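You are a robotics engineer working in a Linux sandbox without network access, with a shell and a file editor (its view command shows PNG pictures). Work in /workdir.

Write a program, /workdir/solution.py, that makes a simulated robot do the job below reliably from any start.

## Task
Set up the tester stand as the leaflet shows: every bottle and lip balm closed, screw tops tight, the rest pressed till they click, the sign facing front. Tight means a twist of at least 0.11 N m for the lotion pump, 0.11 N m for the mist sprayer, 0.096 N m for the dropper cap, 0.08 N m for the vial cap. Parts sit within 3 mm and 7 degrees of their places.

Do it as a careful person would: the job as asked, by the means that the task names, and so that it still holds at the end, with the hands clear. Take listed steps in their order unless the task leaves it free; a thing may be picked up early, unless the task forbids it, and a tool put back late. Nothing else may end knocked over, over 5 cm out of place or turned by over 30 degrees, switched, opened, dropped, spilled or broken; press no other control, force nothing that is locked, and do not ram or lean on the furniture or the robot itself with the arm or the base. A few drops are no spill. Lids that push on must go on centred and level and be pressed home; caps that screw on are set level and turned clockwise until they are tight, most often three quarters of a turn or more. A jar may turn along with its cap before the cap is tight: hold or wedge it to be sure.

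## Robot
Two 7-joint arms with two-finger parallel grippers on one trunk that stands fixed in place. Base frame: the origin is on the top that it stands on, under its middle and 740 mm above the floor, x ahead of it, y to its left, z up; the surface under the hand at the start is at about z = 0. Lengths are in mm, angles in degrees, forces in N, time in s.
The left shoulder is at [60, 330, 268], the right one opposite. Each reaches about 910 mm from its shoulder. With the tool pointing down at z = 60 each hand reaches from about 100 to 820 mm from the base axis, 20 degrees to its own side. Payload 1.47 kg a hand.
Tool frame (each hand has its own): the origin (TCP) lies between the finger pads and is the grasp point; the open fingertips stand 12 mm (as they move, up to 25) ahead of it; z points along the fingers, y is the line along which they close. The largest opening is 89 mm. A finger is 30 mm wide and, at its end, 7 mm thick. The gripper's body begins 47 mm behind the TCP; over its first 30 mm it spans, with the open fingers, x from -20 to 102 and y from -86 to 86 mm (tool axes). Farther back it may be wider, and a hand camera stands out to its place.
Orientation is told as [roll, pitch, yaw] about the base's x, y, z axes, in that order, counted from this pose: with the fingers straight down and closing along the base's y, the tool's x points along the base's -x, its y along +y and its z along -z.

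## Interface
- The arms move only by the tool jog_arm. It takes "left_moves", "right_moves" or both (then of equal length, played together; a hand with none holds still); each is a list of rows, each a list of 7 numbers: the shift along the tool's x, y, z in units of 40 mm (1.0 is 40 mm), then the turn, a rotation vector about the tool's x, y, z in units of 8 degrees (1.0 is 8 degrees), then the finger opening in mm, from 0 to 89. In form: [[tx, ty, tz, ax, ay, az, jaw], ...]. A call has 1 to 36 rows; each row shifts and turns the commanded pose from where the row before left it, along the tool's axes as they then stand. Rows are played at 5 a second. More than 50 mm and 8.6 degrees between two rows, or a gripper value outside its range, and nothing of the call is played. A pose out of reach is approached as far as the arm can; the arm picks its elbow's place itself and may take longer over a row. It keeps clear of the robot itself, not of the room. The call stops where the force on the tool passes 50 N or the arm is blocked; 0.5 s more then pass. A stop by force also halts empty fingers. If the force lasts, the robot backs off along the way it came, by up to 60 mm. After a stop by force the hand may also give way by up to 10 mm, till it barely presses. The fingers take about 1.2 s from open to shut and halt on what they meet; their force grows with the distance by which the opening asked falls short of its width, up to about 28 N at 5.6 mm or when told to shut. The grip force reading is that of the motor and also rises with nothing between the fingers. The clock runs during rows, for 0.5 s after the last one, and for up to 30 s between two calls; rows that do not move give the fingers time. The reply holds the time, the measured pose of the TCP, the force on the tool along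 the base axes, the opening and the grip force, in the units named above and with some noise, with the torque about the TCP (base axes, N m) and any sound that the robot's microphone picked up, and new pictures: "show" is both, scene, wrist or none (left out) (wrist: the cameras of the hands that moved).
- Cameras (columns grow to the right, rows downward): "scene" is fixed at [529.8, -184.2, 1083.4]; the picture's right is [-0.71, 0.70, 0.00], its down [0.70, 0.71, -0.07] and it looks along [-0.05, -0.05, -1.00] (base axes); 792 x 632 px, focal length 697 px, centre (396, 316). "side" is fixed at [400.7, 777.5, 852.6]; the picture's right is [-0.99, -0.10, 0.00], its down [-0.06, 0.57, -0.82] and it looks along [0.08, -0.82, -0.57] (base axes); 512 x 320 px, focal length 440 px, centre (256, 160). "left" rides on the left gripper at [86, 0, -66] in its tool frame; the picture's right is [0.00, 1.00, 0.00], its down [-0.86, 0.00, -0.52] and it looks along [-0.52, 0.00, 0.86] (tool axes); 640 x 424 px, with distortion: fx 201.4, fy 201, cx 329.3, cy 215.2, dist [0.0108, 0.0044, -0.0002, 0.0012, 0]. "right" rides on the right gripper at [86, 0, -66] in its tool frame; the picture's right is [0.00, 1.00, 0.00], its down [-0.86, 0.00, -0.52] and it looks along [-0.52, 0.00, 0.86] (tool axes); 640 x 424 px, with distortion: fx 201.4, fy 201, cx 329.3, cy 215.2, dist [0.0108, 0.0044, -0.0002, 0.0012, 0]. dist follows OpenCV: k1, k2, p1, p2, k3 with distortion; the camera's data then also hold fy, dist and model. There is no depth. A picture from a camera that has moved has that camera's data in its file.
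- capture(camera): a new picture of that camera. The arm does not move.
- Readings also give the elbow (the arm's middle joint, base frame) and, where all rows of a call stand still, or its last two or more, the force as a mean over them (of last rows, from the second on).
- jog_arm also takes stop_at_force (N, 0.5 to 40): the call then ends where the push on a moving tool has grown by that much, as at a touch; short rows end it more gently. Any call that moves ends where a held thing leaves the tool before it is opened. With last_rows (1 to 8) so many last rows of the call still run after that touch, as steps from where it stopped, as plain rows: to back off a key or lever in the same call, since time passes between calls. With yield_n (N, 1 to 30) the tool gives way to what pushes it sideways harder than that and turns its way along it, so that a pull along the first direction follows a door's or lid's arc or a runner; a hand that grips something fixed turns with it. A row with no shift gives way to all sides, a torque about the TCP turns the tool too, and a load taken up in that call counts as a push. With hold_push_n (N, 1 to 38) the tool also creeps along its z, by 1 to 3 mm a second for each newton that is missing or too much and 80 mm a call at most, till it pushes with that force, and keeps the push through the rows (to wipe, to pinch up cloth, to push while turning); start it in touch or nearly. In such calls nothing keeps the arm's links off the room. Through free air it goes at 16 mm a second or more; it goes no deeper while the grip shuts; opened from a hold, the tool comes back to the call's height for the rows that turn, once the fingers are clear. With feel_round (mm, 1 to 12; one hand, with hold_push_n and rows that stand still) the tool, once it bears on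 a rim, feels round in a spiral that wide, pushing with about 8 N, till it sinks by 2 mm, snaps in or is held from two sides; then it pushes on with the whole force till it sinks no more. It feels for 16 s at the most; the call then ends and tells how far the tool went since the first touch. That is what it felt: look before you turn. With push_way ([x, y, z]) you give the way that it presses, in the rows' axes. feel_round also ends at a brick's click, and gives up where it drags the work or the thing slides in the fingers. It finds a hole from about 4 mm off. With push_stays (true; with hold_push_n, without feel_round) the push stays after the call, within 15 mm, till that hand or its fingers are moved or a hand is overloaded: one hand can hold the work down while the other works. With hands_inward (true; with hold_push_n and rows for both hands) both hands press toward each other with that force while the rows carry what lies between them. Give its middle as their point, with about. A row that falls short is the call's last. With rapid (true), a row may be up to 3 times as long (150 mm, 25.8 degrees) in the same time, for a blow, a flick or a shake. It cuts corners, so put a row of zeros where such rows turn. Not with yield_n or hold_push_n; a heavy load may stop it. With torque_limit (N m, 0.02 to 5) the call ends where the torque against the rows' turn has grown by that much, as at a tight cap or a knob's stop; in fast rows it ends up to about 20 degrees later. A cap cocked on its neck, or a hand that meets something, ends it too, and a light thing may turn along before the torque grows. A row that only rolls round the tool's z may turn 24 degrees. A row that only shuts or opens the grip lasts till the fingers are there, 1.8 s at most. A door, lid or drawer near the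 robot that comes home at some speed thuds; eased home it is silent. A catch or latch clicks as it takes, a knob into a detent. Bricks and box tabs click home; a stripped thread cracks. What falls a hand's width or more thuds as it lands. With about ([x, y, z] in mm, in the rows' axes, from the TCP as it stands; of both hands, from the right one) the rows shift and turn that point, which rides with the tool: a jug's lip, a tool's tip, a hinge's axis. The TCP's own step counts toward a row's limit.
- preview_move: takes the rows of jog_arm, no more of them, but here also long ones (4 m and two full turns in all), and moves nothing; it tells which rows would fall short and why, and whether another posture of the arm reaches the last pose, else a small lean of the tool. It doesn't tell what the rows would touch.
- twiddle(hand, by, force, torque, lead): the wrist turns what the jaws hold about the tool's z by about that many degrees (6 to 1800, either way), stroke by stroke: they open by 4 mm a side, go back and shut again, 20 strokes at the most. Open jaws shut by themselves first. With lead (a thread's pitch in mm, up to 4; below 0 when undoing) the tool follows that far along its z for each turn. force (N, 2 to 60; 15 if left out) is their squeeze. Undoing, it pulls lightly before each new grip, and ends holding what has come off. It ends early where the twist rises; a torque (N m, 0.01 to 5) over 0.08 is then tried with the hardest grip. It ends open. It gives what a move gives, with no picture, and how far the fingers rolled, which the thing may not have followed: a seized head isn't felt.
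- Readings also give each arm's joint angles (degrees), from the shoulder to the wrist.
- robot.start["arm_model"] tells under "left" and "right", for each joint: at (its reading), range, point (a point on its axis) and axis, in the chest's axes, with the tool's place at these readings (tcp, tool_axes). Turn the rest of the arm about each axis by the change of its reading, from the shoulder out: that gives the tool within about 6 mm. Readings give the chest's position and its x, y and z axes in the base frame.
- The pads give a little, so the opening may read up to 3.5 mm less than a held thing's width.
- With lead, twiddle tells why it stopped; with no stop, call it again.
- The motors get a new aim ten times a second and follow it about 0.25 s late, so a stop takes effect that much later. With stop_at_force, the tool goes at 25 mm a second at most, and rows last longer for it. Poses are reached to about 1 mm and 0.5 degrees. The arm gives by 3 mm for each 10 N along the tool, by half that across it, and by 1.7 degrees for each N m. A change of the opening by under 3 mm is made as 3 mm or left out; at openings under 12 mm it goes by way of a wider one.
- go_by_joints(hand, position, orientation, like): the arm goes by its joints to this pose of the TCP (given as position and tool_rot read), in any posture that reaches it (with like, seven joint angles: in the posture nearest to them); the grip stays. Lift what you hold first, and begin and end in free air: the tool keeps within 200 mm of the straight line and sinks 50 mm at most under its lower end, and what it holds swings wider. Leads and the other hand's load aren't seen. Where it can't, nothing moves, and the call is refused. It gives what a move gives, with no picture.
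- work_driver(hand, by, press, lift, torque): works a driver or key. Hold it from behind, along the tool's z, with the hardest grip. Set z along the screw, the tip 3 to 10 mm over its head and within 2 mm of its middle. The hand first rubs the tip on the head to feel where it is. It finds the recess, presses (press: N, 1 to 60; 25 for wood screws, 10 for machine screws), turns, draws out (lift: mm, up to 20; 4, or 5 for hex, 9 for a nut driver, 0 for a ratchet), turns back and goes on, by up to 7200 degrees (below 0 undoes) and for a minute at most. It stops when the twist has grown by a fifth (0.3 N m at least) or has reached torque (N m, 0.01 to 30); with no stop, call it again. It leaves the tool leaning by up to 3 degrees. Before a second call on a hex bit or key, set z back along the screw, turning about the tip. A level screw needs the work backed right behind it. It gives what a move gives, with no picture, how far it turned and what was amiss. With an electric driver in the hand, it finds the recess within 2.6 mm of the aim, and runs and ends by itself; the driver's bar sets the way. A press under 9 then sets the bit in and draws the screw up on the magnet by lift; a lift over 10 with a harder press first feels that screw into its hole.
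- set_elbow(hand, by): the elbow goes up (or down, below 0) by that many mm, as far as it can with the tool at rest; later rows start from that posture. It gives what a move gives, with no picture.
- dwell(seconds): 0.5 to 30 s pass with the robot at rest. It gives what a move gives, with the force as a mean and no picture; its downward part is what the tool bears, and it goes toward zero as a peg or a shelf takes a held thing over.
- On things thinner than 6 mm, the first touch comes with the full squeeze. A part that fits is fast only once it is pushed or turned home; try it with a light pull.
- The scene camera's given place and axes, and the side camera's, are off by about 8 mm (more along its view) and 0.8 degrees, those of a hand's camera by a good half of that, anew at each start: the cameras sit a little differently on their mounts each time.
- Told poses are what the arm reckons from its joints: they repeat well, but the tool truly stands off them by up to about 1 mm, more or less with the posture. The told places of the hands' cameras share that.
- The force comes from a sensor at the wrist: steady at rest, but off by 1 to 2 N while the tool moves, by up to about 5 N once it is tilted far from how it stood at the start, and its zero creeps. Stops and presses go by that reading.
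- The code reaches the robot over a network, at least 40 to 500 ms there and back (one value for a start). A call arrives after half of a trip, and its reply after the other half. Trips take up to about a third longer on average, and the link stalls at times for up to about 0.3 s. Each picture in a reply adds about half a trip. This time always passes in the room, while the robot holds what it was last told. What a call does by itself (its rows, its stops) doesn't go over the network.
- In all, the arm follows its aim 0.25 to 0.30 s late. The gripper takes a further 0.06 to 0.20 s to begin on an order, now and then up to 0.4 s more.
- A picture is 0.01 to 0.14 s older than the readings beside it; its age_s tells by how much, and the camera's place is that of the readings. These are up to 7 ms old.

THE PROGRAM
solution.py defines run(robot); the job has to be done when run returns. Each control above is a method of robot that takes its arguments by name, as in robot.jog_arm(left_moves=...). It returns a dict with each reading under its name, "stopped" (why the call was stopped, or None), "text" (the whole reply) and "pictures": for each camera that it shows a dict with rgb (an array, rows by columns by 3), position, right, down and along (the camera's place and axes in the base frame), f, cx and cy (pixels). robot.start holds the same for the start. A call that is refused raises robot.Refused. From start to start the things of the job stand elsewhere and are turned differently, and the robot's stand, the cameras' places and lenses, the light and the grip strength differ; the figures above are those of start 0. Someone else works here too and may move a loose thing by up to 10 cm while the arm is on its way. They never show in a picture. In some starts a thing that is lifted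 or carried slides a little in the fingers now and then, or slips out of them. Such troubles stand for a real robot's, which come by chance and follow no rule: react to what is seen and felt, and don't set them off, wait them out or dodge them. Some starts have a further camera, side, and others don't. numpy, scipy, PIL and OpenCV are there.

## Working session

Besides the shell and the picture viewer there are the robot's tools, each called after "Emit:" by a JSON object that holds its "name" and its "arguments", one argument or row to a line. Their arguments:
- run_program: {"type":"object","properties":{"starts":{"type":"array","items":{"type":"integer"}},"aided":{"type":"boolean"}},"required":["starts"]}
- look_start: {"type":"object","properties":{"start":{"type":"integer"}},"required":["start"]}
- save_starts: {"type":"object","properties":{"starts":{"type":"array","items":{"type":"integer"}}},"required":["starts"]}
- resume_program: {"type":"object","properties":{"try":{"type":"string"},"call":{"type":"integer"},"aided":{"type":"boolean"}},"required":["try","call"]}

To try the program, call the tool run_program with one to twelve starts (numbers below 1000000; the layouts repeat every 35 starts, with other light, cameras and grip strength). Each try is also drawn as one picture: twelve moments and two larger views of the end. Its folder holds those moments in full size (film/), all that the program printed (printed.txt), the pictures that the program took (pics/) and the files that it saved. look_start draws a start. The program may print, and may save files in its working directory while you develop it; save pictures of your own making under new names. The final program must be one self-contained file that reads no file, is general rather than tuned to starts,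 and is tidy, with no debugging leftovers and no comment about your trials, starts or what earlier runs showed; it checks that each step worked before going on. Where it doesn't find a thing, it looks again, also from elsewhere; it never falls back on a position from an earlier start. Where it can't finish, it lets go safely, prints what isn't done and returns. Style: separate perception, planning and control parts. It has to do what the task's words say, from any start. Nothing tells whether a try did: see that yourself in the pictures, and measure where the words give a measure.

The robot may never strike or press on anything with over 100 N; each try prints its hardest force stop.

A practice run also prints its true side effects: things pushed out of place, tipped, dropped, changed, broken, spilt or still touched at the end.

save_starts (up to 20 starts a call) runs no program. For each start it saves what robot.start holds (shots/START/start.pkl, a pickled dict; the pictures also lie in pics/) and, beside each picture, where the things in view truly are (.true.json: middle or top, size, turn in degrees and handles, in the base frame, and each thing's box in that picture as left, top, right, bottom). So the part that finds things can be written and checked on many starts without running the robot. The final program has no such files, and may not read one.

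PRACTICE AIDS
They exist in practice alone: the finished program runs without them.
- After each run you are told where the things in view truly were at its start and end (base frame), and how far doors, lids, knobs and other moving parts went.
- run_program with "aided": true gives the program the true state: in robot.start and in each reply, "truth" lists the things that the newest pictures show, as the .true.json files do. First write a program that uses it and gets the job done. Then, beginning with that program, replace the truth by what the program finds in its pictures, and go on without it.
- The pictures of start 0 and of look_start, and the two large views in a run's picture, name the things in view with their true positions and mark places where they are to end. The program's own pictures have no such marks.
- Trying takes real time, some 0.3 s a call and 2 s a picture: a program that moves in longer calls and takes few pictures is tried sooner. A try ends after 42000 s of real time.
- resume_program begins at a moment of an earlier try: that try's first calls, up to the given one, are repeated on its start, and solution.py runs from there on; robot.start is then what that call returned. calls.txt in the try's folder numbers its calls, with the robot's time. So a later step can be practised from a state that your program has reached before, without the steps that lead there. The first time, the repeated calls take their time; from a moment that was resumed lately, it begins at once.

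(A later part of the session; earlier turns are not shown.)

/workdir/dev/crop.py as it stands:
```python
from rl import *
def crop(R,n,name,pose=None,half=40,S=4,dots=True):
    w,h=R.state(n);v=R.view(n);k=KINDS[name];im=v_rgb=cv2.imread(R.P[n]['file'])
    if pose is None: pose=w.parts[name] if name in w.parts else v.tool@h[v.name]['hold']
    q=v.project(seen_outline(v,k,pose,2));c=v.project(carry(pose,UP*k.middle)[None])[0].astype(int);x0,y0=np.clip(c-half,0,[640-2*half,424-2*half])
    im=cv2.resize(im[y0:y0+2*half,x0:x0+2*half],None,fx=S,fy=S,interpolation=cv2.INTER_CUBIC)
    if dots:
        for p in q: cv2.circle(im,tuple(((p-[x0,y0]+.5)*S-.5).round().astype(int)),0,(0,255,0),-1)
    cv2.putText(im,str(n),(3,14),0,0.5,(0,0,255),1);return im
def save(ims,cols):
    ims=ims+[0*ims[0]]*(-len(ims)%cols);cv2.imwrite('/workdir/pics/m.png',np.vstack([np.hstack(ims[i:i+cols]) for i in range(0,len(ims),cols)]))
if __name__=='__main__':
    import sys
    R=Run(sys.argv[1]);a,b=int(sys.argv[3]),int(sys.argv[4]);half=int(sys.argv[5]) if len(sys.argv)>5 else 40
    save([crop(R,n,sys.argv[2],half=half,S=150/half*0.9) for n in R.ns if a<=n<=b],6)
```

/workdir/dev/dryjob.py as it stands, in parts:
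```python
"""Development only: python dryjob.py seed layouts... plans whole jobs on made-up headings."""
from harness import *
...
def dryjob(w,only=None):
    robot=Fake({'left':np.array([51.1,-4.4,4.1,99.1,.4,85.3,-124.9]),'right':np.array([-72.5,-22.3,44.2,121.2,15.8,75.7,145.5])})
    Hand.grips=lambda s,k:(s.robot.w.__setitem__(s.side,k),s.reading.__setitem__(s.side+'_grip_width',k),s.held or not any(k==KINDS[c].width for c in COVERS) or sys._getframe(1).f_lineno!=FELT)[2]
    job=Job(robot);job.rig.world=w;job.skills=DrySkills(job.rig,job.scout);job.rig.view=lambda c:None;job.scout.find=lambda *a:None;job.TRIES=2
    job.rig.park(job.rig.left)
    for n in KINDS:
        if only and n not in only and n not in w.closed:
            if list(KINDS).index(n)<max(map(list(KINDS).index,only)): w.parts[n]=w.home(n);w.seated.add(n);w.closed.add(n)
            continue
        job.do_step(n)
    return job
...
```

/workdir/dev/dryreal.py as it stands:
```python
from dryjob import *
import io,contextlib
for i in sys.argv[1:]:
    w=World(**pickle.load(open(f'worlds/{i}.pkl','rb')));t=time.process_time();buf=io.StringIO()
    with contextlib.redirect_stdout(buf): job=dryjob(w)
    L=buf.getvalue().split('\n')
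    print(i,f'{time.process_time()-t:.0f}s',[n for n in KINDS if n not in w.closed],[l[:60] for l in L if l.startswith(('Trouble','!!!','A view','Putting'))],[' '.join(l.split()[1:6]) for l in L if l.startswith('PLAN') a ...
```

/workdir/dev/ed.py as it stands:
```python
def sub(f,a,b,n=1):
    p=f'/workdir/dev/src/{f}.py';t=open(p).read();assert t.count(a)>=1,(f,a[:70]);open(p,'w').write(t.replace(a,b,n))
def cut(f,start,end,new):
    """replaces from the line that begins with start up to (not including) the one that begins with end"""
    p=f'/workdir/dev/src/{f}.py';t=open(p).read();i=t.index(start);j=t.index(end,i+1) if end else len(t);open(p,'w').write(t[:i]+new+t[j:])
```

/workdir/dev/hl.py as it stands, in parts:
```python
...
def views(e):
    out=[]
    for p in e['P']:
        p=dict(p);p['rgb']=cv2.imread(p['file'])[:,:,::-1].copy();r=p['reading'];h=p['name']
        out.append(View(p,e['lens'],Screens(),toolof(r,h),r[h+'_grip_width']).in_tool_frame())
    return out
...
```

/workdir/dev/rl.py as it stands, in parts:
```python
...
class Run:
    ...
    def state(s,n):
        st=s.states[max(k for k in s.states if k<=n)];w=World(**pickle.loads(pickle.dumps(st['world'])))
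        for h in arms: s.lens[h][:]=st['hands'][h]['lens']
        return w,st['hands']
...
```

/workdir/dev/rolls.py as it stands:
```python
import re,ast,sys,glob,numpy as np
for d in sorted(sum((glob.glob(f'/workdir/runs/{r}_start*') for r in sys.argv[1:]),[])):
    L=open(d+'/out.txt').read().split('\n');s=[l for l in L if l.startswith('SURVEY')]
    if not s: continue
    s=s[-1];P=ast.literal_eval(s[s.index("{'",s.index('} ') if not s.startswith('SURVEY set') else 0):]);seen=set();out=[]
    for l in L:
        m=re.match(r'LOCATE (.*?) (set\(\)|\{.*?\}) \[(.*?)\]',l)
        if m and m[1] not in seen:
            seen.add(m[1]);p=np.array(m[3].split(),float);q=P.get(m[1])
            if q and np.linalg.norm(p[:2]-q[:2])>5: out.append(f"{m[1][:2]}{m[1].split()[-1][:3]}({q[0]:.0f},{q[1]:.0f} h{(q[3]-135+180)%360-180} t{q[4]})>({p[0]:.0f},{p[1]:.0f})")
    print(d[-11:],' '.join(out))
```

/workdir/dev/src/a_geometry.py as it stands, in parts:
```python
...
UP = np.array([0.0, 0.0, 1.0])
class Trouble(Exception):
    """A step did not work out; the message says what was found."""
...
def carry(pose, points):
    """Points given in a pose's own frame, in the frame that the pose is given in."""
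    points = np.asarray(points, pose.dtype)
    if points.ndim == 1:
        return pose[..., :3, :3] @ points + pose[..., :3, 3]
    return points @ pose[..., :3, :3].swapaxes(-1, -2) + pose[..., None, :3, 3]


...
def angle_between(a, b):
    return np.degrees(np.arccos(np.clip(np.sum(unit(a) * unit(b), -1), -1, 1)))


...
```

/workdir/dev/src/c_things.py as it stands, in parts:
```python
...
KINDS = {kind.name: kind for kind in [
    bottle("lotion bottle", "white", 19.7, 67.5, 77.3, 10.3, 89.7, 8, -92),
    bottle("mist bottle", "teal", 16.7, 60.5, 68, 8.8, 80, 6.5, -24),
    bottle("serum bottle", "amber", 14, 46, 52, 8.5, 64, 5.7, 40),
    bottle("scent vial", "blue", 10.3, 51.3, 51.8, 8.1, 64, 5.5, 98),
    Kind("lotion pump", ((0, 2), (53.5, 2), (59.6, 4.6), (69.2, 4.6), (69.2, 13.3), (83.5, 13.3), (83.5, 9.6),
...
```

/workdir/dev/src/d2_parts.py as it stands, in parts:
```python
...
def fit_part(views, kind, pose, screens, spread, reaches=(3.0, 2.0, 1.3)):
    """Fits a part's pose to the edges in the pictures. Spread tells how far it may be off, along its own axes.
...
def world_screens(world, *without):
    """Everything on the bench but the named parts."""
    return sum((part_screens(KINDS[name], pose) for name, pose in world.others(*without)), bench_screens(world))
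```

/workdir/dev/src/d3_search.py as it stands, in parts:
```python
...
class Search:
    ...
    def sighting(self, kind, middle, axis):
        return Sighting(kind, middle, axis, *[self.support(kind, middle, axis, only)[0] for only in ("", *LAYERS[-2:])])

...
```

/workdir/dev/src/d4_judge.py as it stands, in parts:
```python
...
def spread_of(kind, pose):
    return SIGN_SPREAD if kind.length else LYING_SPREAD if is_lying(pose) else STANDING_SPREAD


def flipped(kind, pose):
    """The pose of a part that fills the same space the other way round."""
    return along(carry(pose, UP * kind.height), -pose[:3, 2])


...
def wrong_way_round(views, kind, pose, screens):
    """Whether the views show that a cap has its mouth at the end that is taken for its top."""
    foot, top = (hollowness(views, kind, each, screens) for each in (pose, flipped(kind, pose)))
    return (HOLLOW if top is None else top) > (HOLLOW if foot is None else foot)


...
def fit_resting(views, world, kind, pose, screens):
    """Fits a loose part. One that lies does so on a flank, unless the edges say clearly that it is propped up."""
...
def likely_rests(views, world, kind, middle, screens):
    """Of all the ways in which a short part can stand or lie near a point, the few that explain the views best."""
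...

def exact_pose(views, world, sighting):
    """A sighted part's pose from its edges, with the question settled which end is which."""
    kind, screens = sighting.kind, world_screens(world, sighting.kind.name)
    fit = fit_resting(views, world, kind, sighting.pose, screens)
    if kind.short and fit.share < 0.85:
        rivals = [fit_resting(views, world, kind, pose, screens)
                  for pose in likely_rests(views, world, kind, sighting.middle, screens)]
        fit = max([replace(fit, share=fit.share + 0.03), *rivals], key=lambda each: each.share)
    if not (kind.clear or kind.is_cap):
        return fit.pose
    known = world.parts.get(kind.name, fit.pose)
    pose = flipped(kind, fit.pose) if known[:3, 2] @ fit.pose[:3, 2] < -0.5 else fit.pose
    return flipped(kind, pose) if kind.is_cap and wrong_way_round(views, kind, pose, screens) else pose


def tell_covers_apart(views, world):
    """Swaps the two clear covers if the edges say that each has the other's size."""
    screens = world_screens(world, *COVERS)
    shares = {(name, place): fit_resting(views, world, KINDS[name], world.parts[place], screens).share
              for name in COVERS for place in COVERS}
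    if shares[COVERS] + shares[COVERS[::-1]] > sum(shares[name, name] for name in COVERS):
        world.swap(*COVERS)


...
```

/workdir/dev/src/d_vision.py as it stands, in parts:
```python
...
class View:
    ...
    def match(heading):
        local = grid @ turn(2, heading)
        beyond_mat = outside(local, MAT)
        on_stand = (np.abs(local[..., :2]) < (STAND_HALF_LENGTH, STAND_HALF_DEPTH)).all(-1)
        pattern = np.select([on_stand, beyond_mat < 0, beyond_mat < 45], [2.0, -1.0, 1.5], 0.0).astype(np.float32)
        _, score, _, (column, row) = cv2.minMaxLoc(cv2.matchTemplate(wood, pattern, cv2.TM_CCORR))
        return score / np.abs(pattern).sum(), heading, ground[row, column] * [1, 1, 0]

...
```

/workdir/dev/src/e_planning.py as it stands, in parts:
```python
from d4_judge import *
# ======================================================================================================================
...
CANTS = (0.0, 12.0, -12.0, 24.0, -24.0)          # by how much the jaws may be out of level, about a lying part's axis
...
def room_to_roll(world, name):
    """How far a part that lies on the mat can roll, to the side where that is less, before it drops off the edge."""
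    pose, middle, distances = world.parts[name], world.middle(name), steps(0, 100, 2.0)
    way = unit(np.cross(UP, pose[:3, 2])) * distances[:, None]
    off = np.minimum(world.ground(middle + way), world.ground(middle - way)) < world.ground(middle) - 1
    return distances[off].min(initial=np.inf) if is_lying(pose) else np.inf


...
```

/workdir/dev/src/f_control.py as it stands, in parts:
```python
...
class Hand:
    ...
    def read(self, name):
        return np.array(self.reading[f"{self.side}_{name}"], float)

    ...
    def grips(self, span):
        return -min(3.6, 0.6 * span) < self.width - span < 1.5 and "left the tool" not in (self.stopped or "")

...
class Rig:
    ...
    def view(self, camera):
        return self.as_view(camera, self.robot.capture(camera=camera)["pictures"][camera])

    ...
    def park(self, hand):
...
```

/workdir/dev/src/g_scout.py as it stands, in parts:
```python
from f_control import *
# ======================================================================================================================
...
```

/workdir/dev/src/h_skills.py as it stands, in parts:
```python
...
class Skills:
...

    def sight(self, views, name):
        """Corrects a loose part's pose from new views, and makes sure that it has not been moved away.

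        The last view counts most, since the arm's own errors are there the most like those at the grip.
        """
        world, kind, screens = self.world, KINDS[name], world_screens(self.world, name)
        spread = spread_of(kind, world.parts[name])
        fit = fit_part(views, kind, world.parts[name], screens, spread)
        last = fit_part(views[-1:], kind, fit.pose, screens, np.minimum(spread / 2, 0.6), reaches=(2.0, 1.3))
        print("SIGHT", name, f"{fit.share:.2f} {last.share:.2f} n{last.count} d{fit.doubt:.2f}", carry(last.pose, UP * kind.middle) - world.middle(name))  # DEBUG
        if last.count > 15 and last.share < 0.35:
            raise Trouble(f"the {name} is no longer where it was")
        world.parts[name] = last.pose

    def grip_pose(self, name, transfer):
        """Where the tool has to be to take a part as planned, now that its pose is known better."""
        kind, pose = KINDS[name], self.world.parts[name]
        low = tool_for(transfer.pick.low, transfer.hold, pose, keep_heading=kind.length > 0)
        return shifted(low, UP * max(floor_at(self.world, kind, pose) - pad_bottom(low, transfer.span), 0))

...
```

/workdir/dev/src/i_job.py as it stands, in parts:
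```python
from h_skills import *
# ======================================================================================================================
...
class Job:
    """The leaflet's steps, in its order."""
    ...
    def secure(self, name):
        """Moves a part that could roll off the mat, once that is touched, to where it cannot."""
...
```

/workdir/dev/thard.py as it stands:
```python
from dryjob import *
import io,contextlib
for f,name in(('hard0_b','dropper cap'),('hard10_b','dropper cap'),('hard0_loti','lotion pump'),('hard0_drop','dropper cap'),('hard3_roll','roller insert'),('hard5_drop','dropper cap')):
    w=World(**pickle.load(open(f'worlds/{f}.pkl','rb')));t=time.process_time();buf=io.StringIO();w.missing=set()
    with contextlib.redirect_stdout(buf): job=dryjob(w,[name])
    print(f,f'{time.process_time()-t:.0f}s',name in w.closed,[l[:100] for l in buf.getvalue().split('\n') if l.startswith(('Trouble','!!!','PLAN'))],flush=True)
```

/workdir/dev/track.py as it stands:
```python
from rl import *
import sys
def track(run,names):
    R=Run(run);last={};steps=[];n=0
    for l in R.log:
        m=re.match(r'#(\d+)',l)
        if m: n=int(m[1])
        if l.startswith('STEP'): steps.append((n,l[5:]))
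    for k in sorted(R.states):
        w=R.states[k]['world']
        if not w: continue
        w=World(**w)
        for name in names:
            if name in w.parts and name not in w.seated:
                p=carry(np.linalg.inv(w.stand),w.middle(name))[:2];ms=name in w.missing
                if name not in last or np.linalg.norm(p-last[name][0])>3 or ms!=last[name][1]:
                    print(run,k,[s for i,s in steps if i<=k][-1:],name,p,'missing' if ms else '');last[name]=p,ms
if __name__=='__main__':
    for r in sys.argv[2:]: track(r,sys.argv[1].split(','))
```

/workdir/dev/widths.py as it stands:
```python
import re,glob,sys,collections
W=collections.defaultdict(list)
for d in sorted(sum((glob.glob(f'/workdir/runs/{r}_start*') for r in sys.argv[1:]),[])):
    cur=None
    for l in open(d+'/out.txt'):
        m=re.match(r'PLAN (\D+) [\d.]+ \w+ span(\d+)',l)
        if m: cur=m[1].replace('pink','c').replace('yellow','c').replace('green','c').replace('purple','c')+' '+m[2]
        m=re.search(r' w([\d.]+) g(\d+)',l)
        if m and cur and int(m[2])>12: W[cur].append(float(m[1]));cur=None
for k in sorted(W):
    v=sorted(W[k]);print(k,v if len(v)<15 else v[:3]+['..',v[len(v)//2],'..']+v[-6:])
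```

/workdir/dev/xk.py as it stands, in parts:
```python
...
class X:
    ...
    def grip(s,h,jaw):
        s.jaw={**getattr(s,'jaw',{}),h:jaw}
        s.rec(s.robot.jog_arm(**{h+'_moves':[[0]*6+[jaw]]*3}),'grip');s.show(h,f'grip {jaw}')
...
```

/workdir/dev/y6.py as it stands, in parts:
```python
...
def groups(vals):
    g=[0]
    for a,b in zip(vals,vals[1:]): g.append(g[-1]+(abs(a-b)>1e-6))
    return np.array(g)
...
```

View /workdir/pics/m2.png

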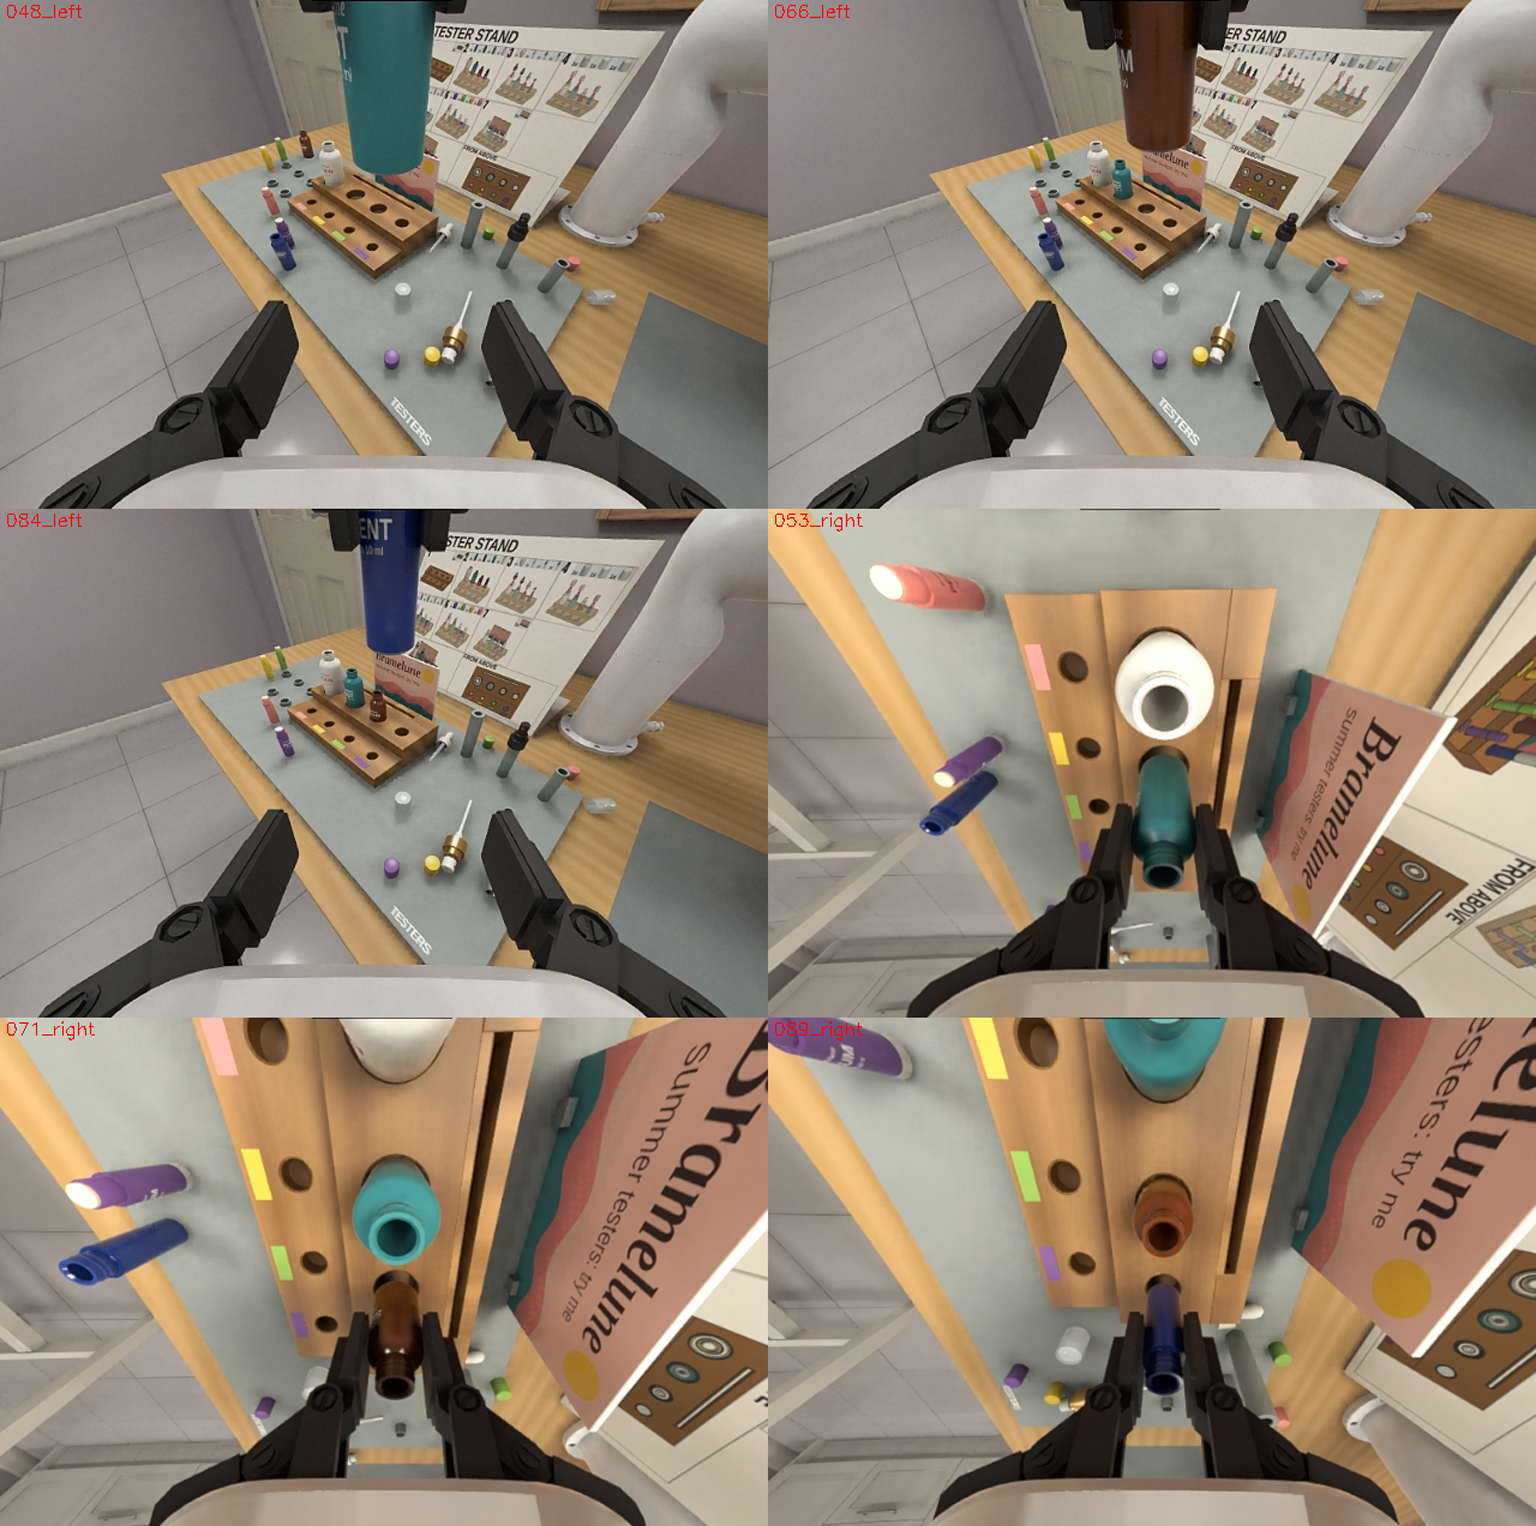

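```bash
cd /workdir/dev; python - <<'E'
from ed import *
cut('d4_judge','def exact_pose(','def tell_covers_apart','''def reconsidered(views, world, kind, fit, screens, margin):
    """The fit of a short part; or that of another way in which it can rest, if that is better by a margin."""
    middle = carry(fit.pose, UP * kind.middle)
    rests = likely_rests(views, world, kind, middle, screens) if kind.short and fit.share < 0.88 - margin else []
    rival = max((fit_resting(views, world, kind, pose, screens) for pose in rests), key=lambda f: f.share, default=fit)
    return rival if rival.share > fit.share + margin else fit


def same_way_round(kind, pose, known):
    """Of the two poses in which a cap or a cover has the same outline, the one that is more like the known pose."""
    return flipped(kind, pose) if (kind.clear or kind.is_cap) and known[:3, 2] @ pose[:3, 2] < -0.5 else pose


def exact_pose(views, world, sighting):
    """A sighted part's pose from its edges, with the question settled which end is which."""
    kind, screens = sighting.kind, world_screens(world, sighting.kind.name)
    fit = reconsidered(views, world, kind, fit_resting(views, world, kind, sighting.pose, screens), screens, 0.03)
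    pose = same_way_round(kind, fit.pose, world.parts.get(kind.name, fit.pose))
    return flipped(kind, pose) if kind.is_cap and wrong_way_round(views, kind, pose, screens) else pose


''')
cut('h_skills','    def sight(','    def grip_pose','''    def sight(self, views, name):
        """Corrects a loose part's pose from new views, and makes sure that it has not been moved or rolled away.

        The last view counts most, since the arm's own errors are there the most like those at the grip.
        """
        world, kind, screens = self.world, KINDS[name], world_screens(self.world, name)
        before, spread = world.parts[name], spread_of(kind, world.parts[name])
        fit = fit_part(views, kind, before, screens, spread)
        last = fit_part(views[-1:], kind, fit.pose, screens, np.minimum(spread / 2, 0.6), reaches=(2.0, 1.3))
        print("SIGHT", name, f"{fit.share:.2f} {last.share:.2f} n{last.count} d{fit.doubt:.2f}", carry(last.pose, UP * kind.middle) - world.middle(name))  # DEBUG
        if last.count > 15 and last.share < 0.6:
            last = reconsidered(views[-1:], world, kind, last, screens, 0.17)
            print("AGAIN", f"{last.share:.2f}", carry(last.pose, UP * kind.middle) - world.middle(name), round(angle_between(last.pose[:3, 2], before[:3, 2])))  # DEBUG
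        pose = same_way_round(kind, last.pose, before)
        if last.count > 15 and last.share < 0.35 or angle_between(pose[:3, 2], before[:3, 2]) > 30:
            raise Trouble(f"the {name} is no longer as it was")
        world.parts[name] = pose

''')
sub('f_control','self.width - span < 1.5','self.width - span < 1.1')
E
cat > tsight.py <<'E'
from crop import *
ims=[]
for r in sys.argv[1:]:
    R=Run(r)
    for l,ns in R.before('SIGHT'):
        name,a,b,c=re.match(r'SIGHT (\D+) ([\d.]+) ([\d.]+) n(\d+)',l).groups();k=KINDS[name]
        if float(b)<0.6 and int(c)>15:
            w,_=R.state(ns[0]);V=[R.view(ns[0])];sc=world_screens(w,name);p=w.parts[name];f=fit_part(V,k,p,sc,spread_of(k,p));t=time.process_time();g=reconsidered(V,w,k,f,sc,0.17)
            print(r,name,ns[0],b,f'{f.share:.2f}>{g.share:.2f} turn {angle_between(p[:3,2],g.pose[:3,2]):.0f} {time.process_time()-t:.1f}s')
            if k.short: ims.append(crop(R,ns[0],name,g.pose,half=28,S=3.3))
save(ims,10)
E
python tsight.py 032_start{0,3,5,6,7,9,10,11,12}
```

```text
032_start0 serum bottle 120 0.57 0.60>0.60 turn 0 0.0s
032_start0 scent vial 177 0.47 0.45>0.45 turn 0 0.0s
032_start0 scent vial 179 0.49 0.46>0.46 turn 0 0.0s
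032_start5 scent vial 127 0.56 0.55>0.55 turn 1 0.0s
032_start6 mist sprayer 268 0.58 0.60>0.60 turn 0 0.0s
032_start9 roller insert 427 0.42 0.42>0.77 turn 148 0.8s
032_start9 roller insert 429 0.58 0.58>0.58 turn 2 0.9s
032_start9 yellow cap 874 0.55 0.65>0.65 turn 0 0.3s
032_start10 mist sprayer 257 0.55 0.56>0.56 turn 0 0.0s
032_start10 mist sprayer 259 0.59 0.57>0.57 turn 0 0.0s
032_start10 roller insert 395 0.43 0.46>0.79 turn 22 0.8s
032_start10 roller insert 397 0.48 0.47>0.82 turn 22 0.8s
032_start10 pink cap 848 0.58 0.60>0.60 turn 0 0.3s
032_start10 pink cap 850 0.56 0.58>0.58 turn 0 0.3s
032_start10 sign 1194 0.43 0.44>0.44 turn 0 0.0s
032_start10 sign 1196 0.33 0.46>0.46 turn 0 0.0s
032_start10 sign 1207 0.48 0.49>0.49 turn 1 0.0s
032_start10 sign 1209 0.55 0.54>0.54 turn 0 0.0s
032_start12 purple cap 998 0.49 0.50>0.82 turn 92 0.4s
032_start12 purple cap 1000 0.40 0.40>0.76 turn 90 0.4s
032_start12 purple cap 1049 0.40 0.40>0.92 turn 90 0.3s
032_start12 purple cap 1051 0.42 0.45>0.82 turn 90 0.3s
```

View /workdir/pics/m.png

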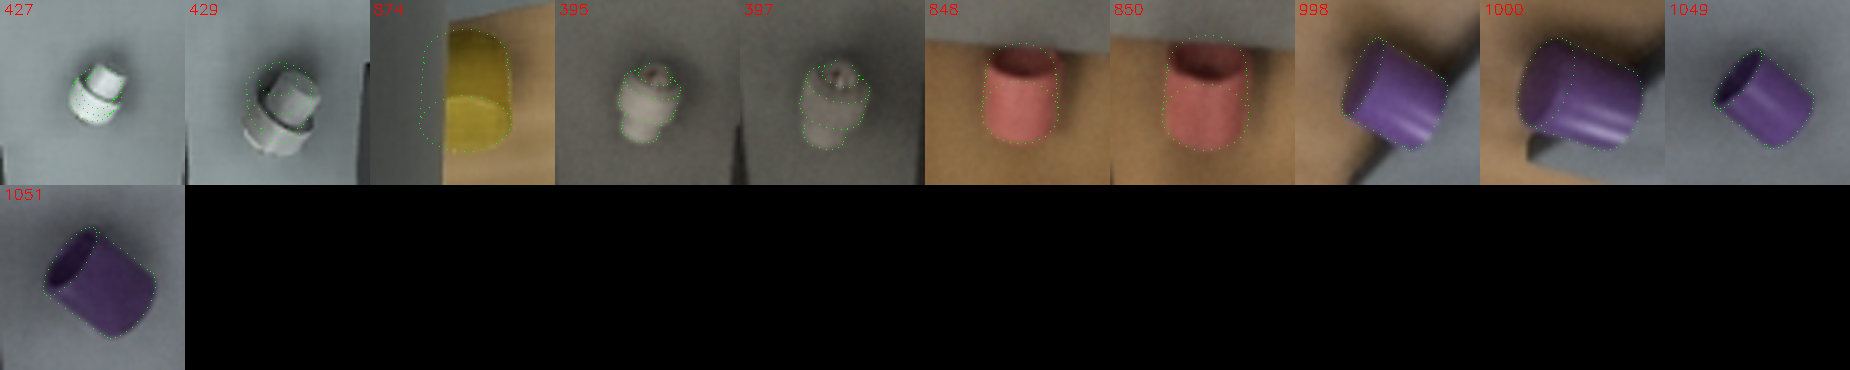

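```bash
cd /workdir/dev; python - <<'E'
from ed import *
p='dryjob.py';t=open(p).read()
t=t.replace("    job.rig.park(job.rig.left)\n","    job.rig.park(job.rig.left)\n    if not only:\n        for n in list(w.parts):\n            if room_to_roll(w,n)<job.ROLL: job.secure(n)\n");open(p,'w').write(t)
E
python dryreal.py 10 3 2>&1 | cut -c1-300; python build.py
```

```text
10 61s [] [] ['dropper cap 21.6 right span23', 'roller insert 20.0 right span21', 'yellow cap 23.9 right span17']
3 126s [] [] ['roller insert 23.9 right span21', 'wide cover 24.4 right span25', 'vial cap 16.8 right span21']
3159 lines
```

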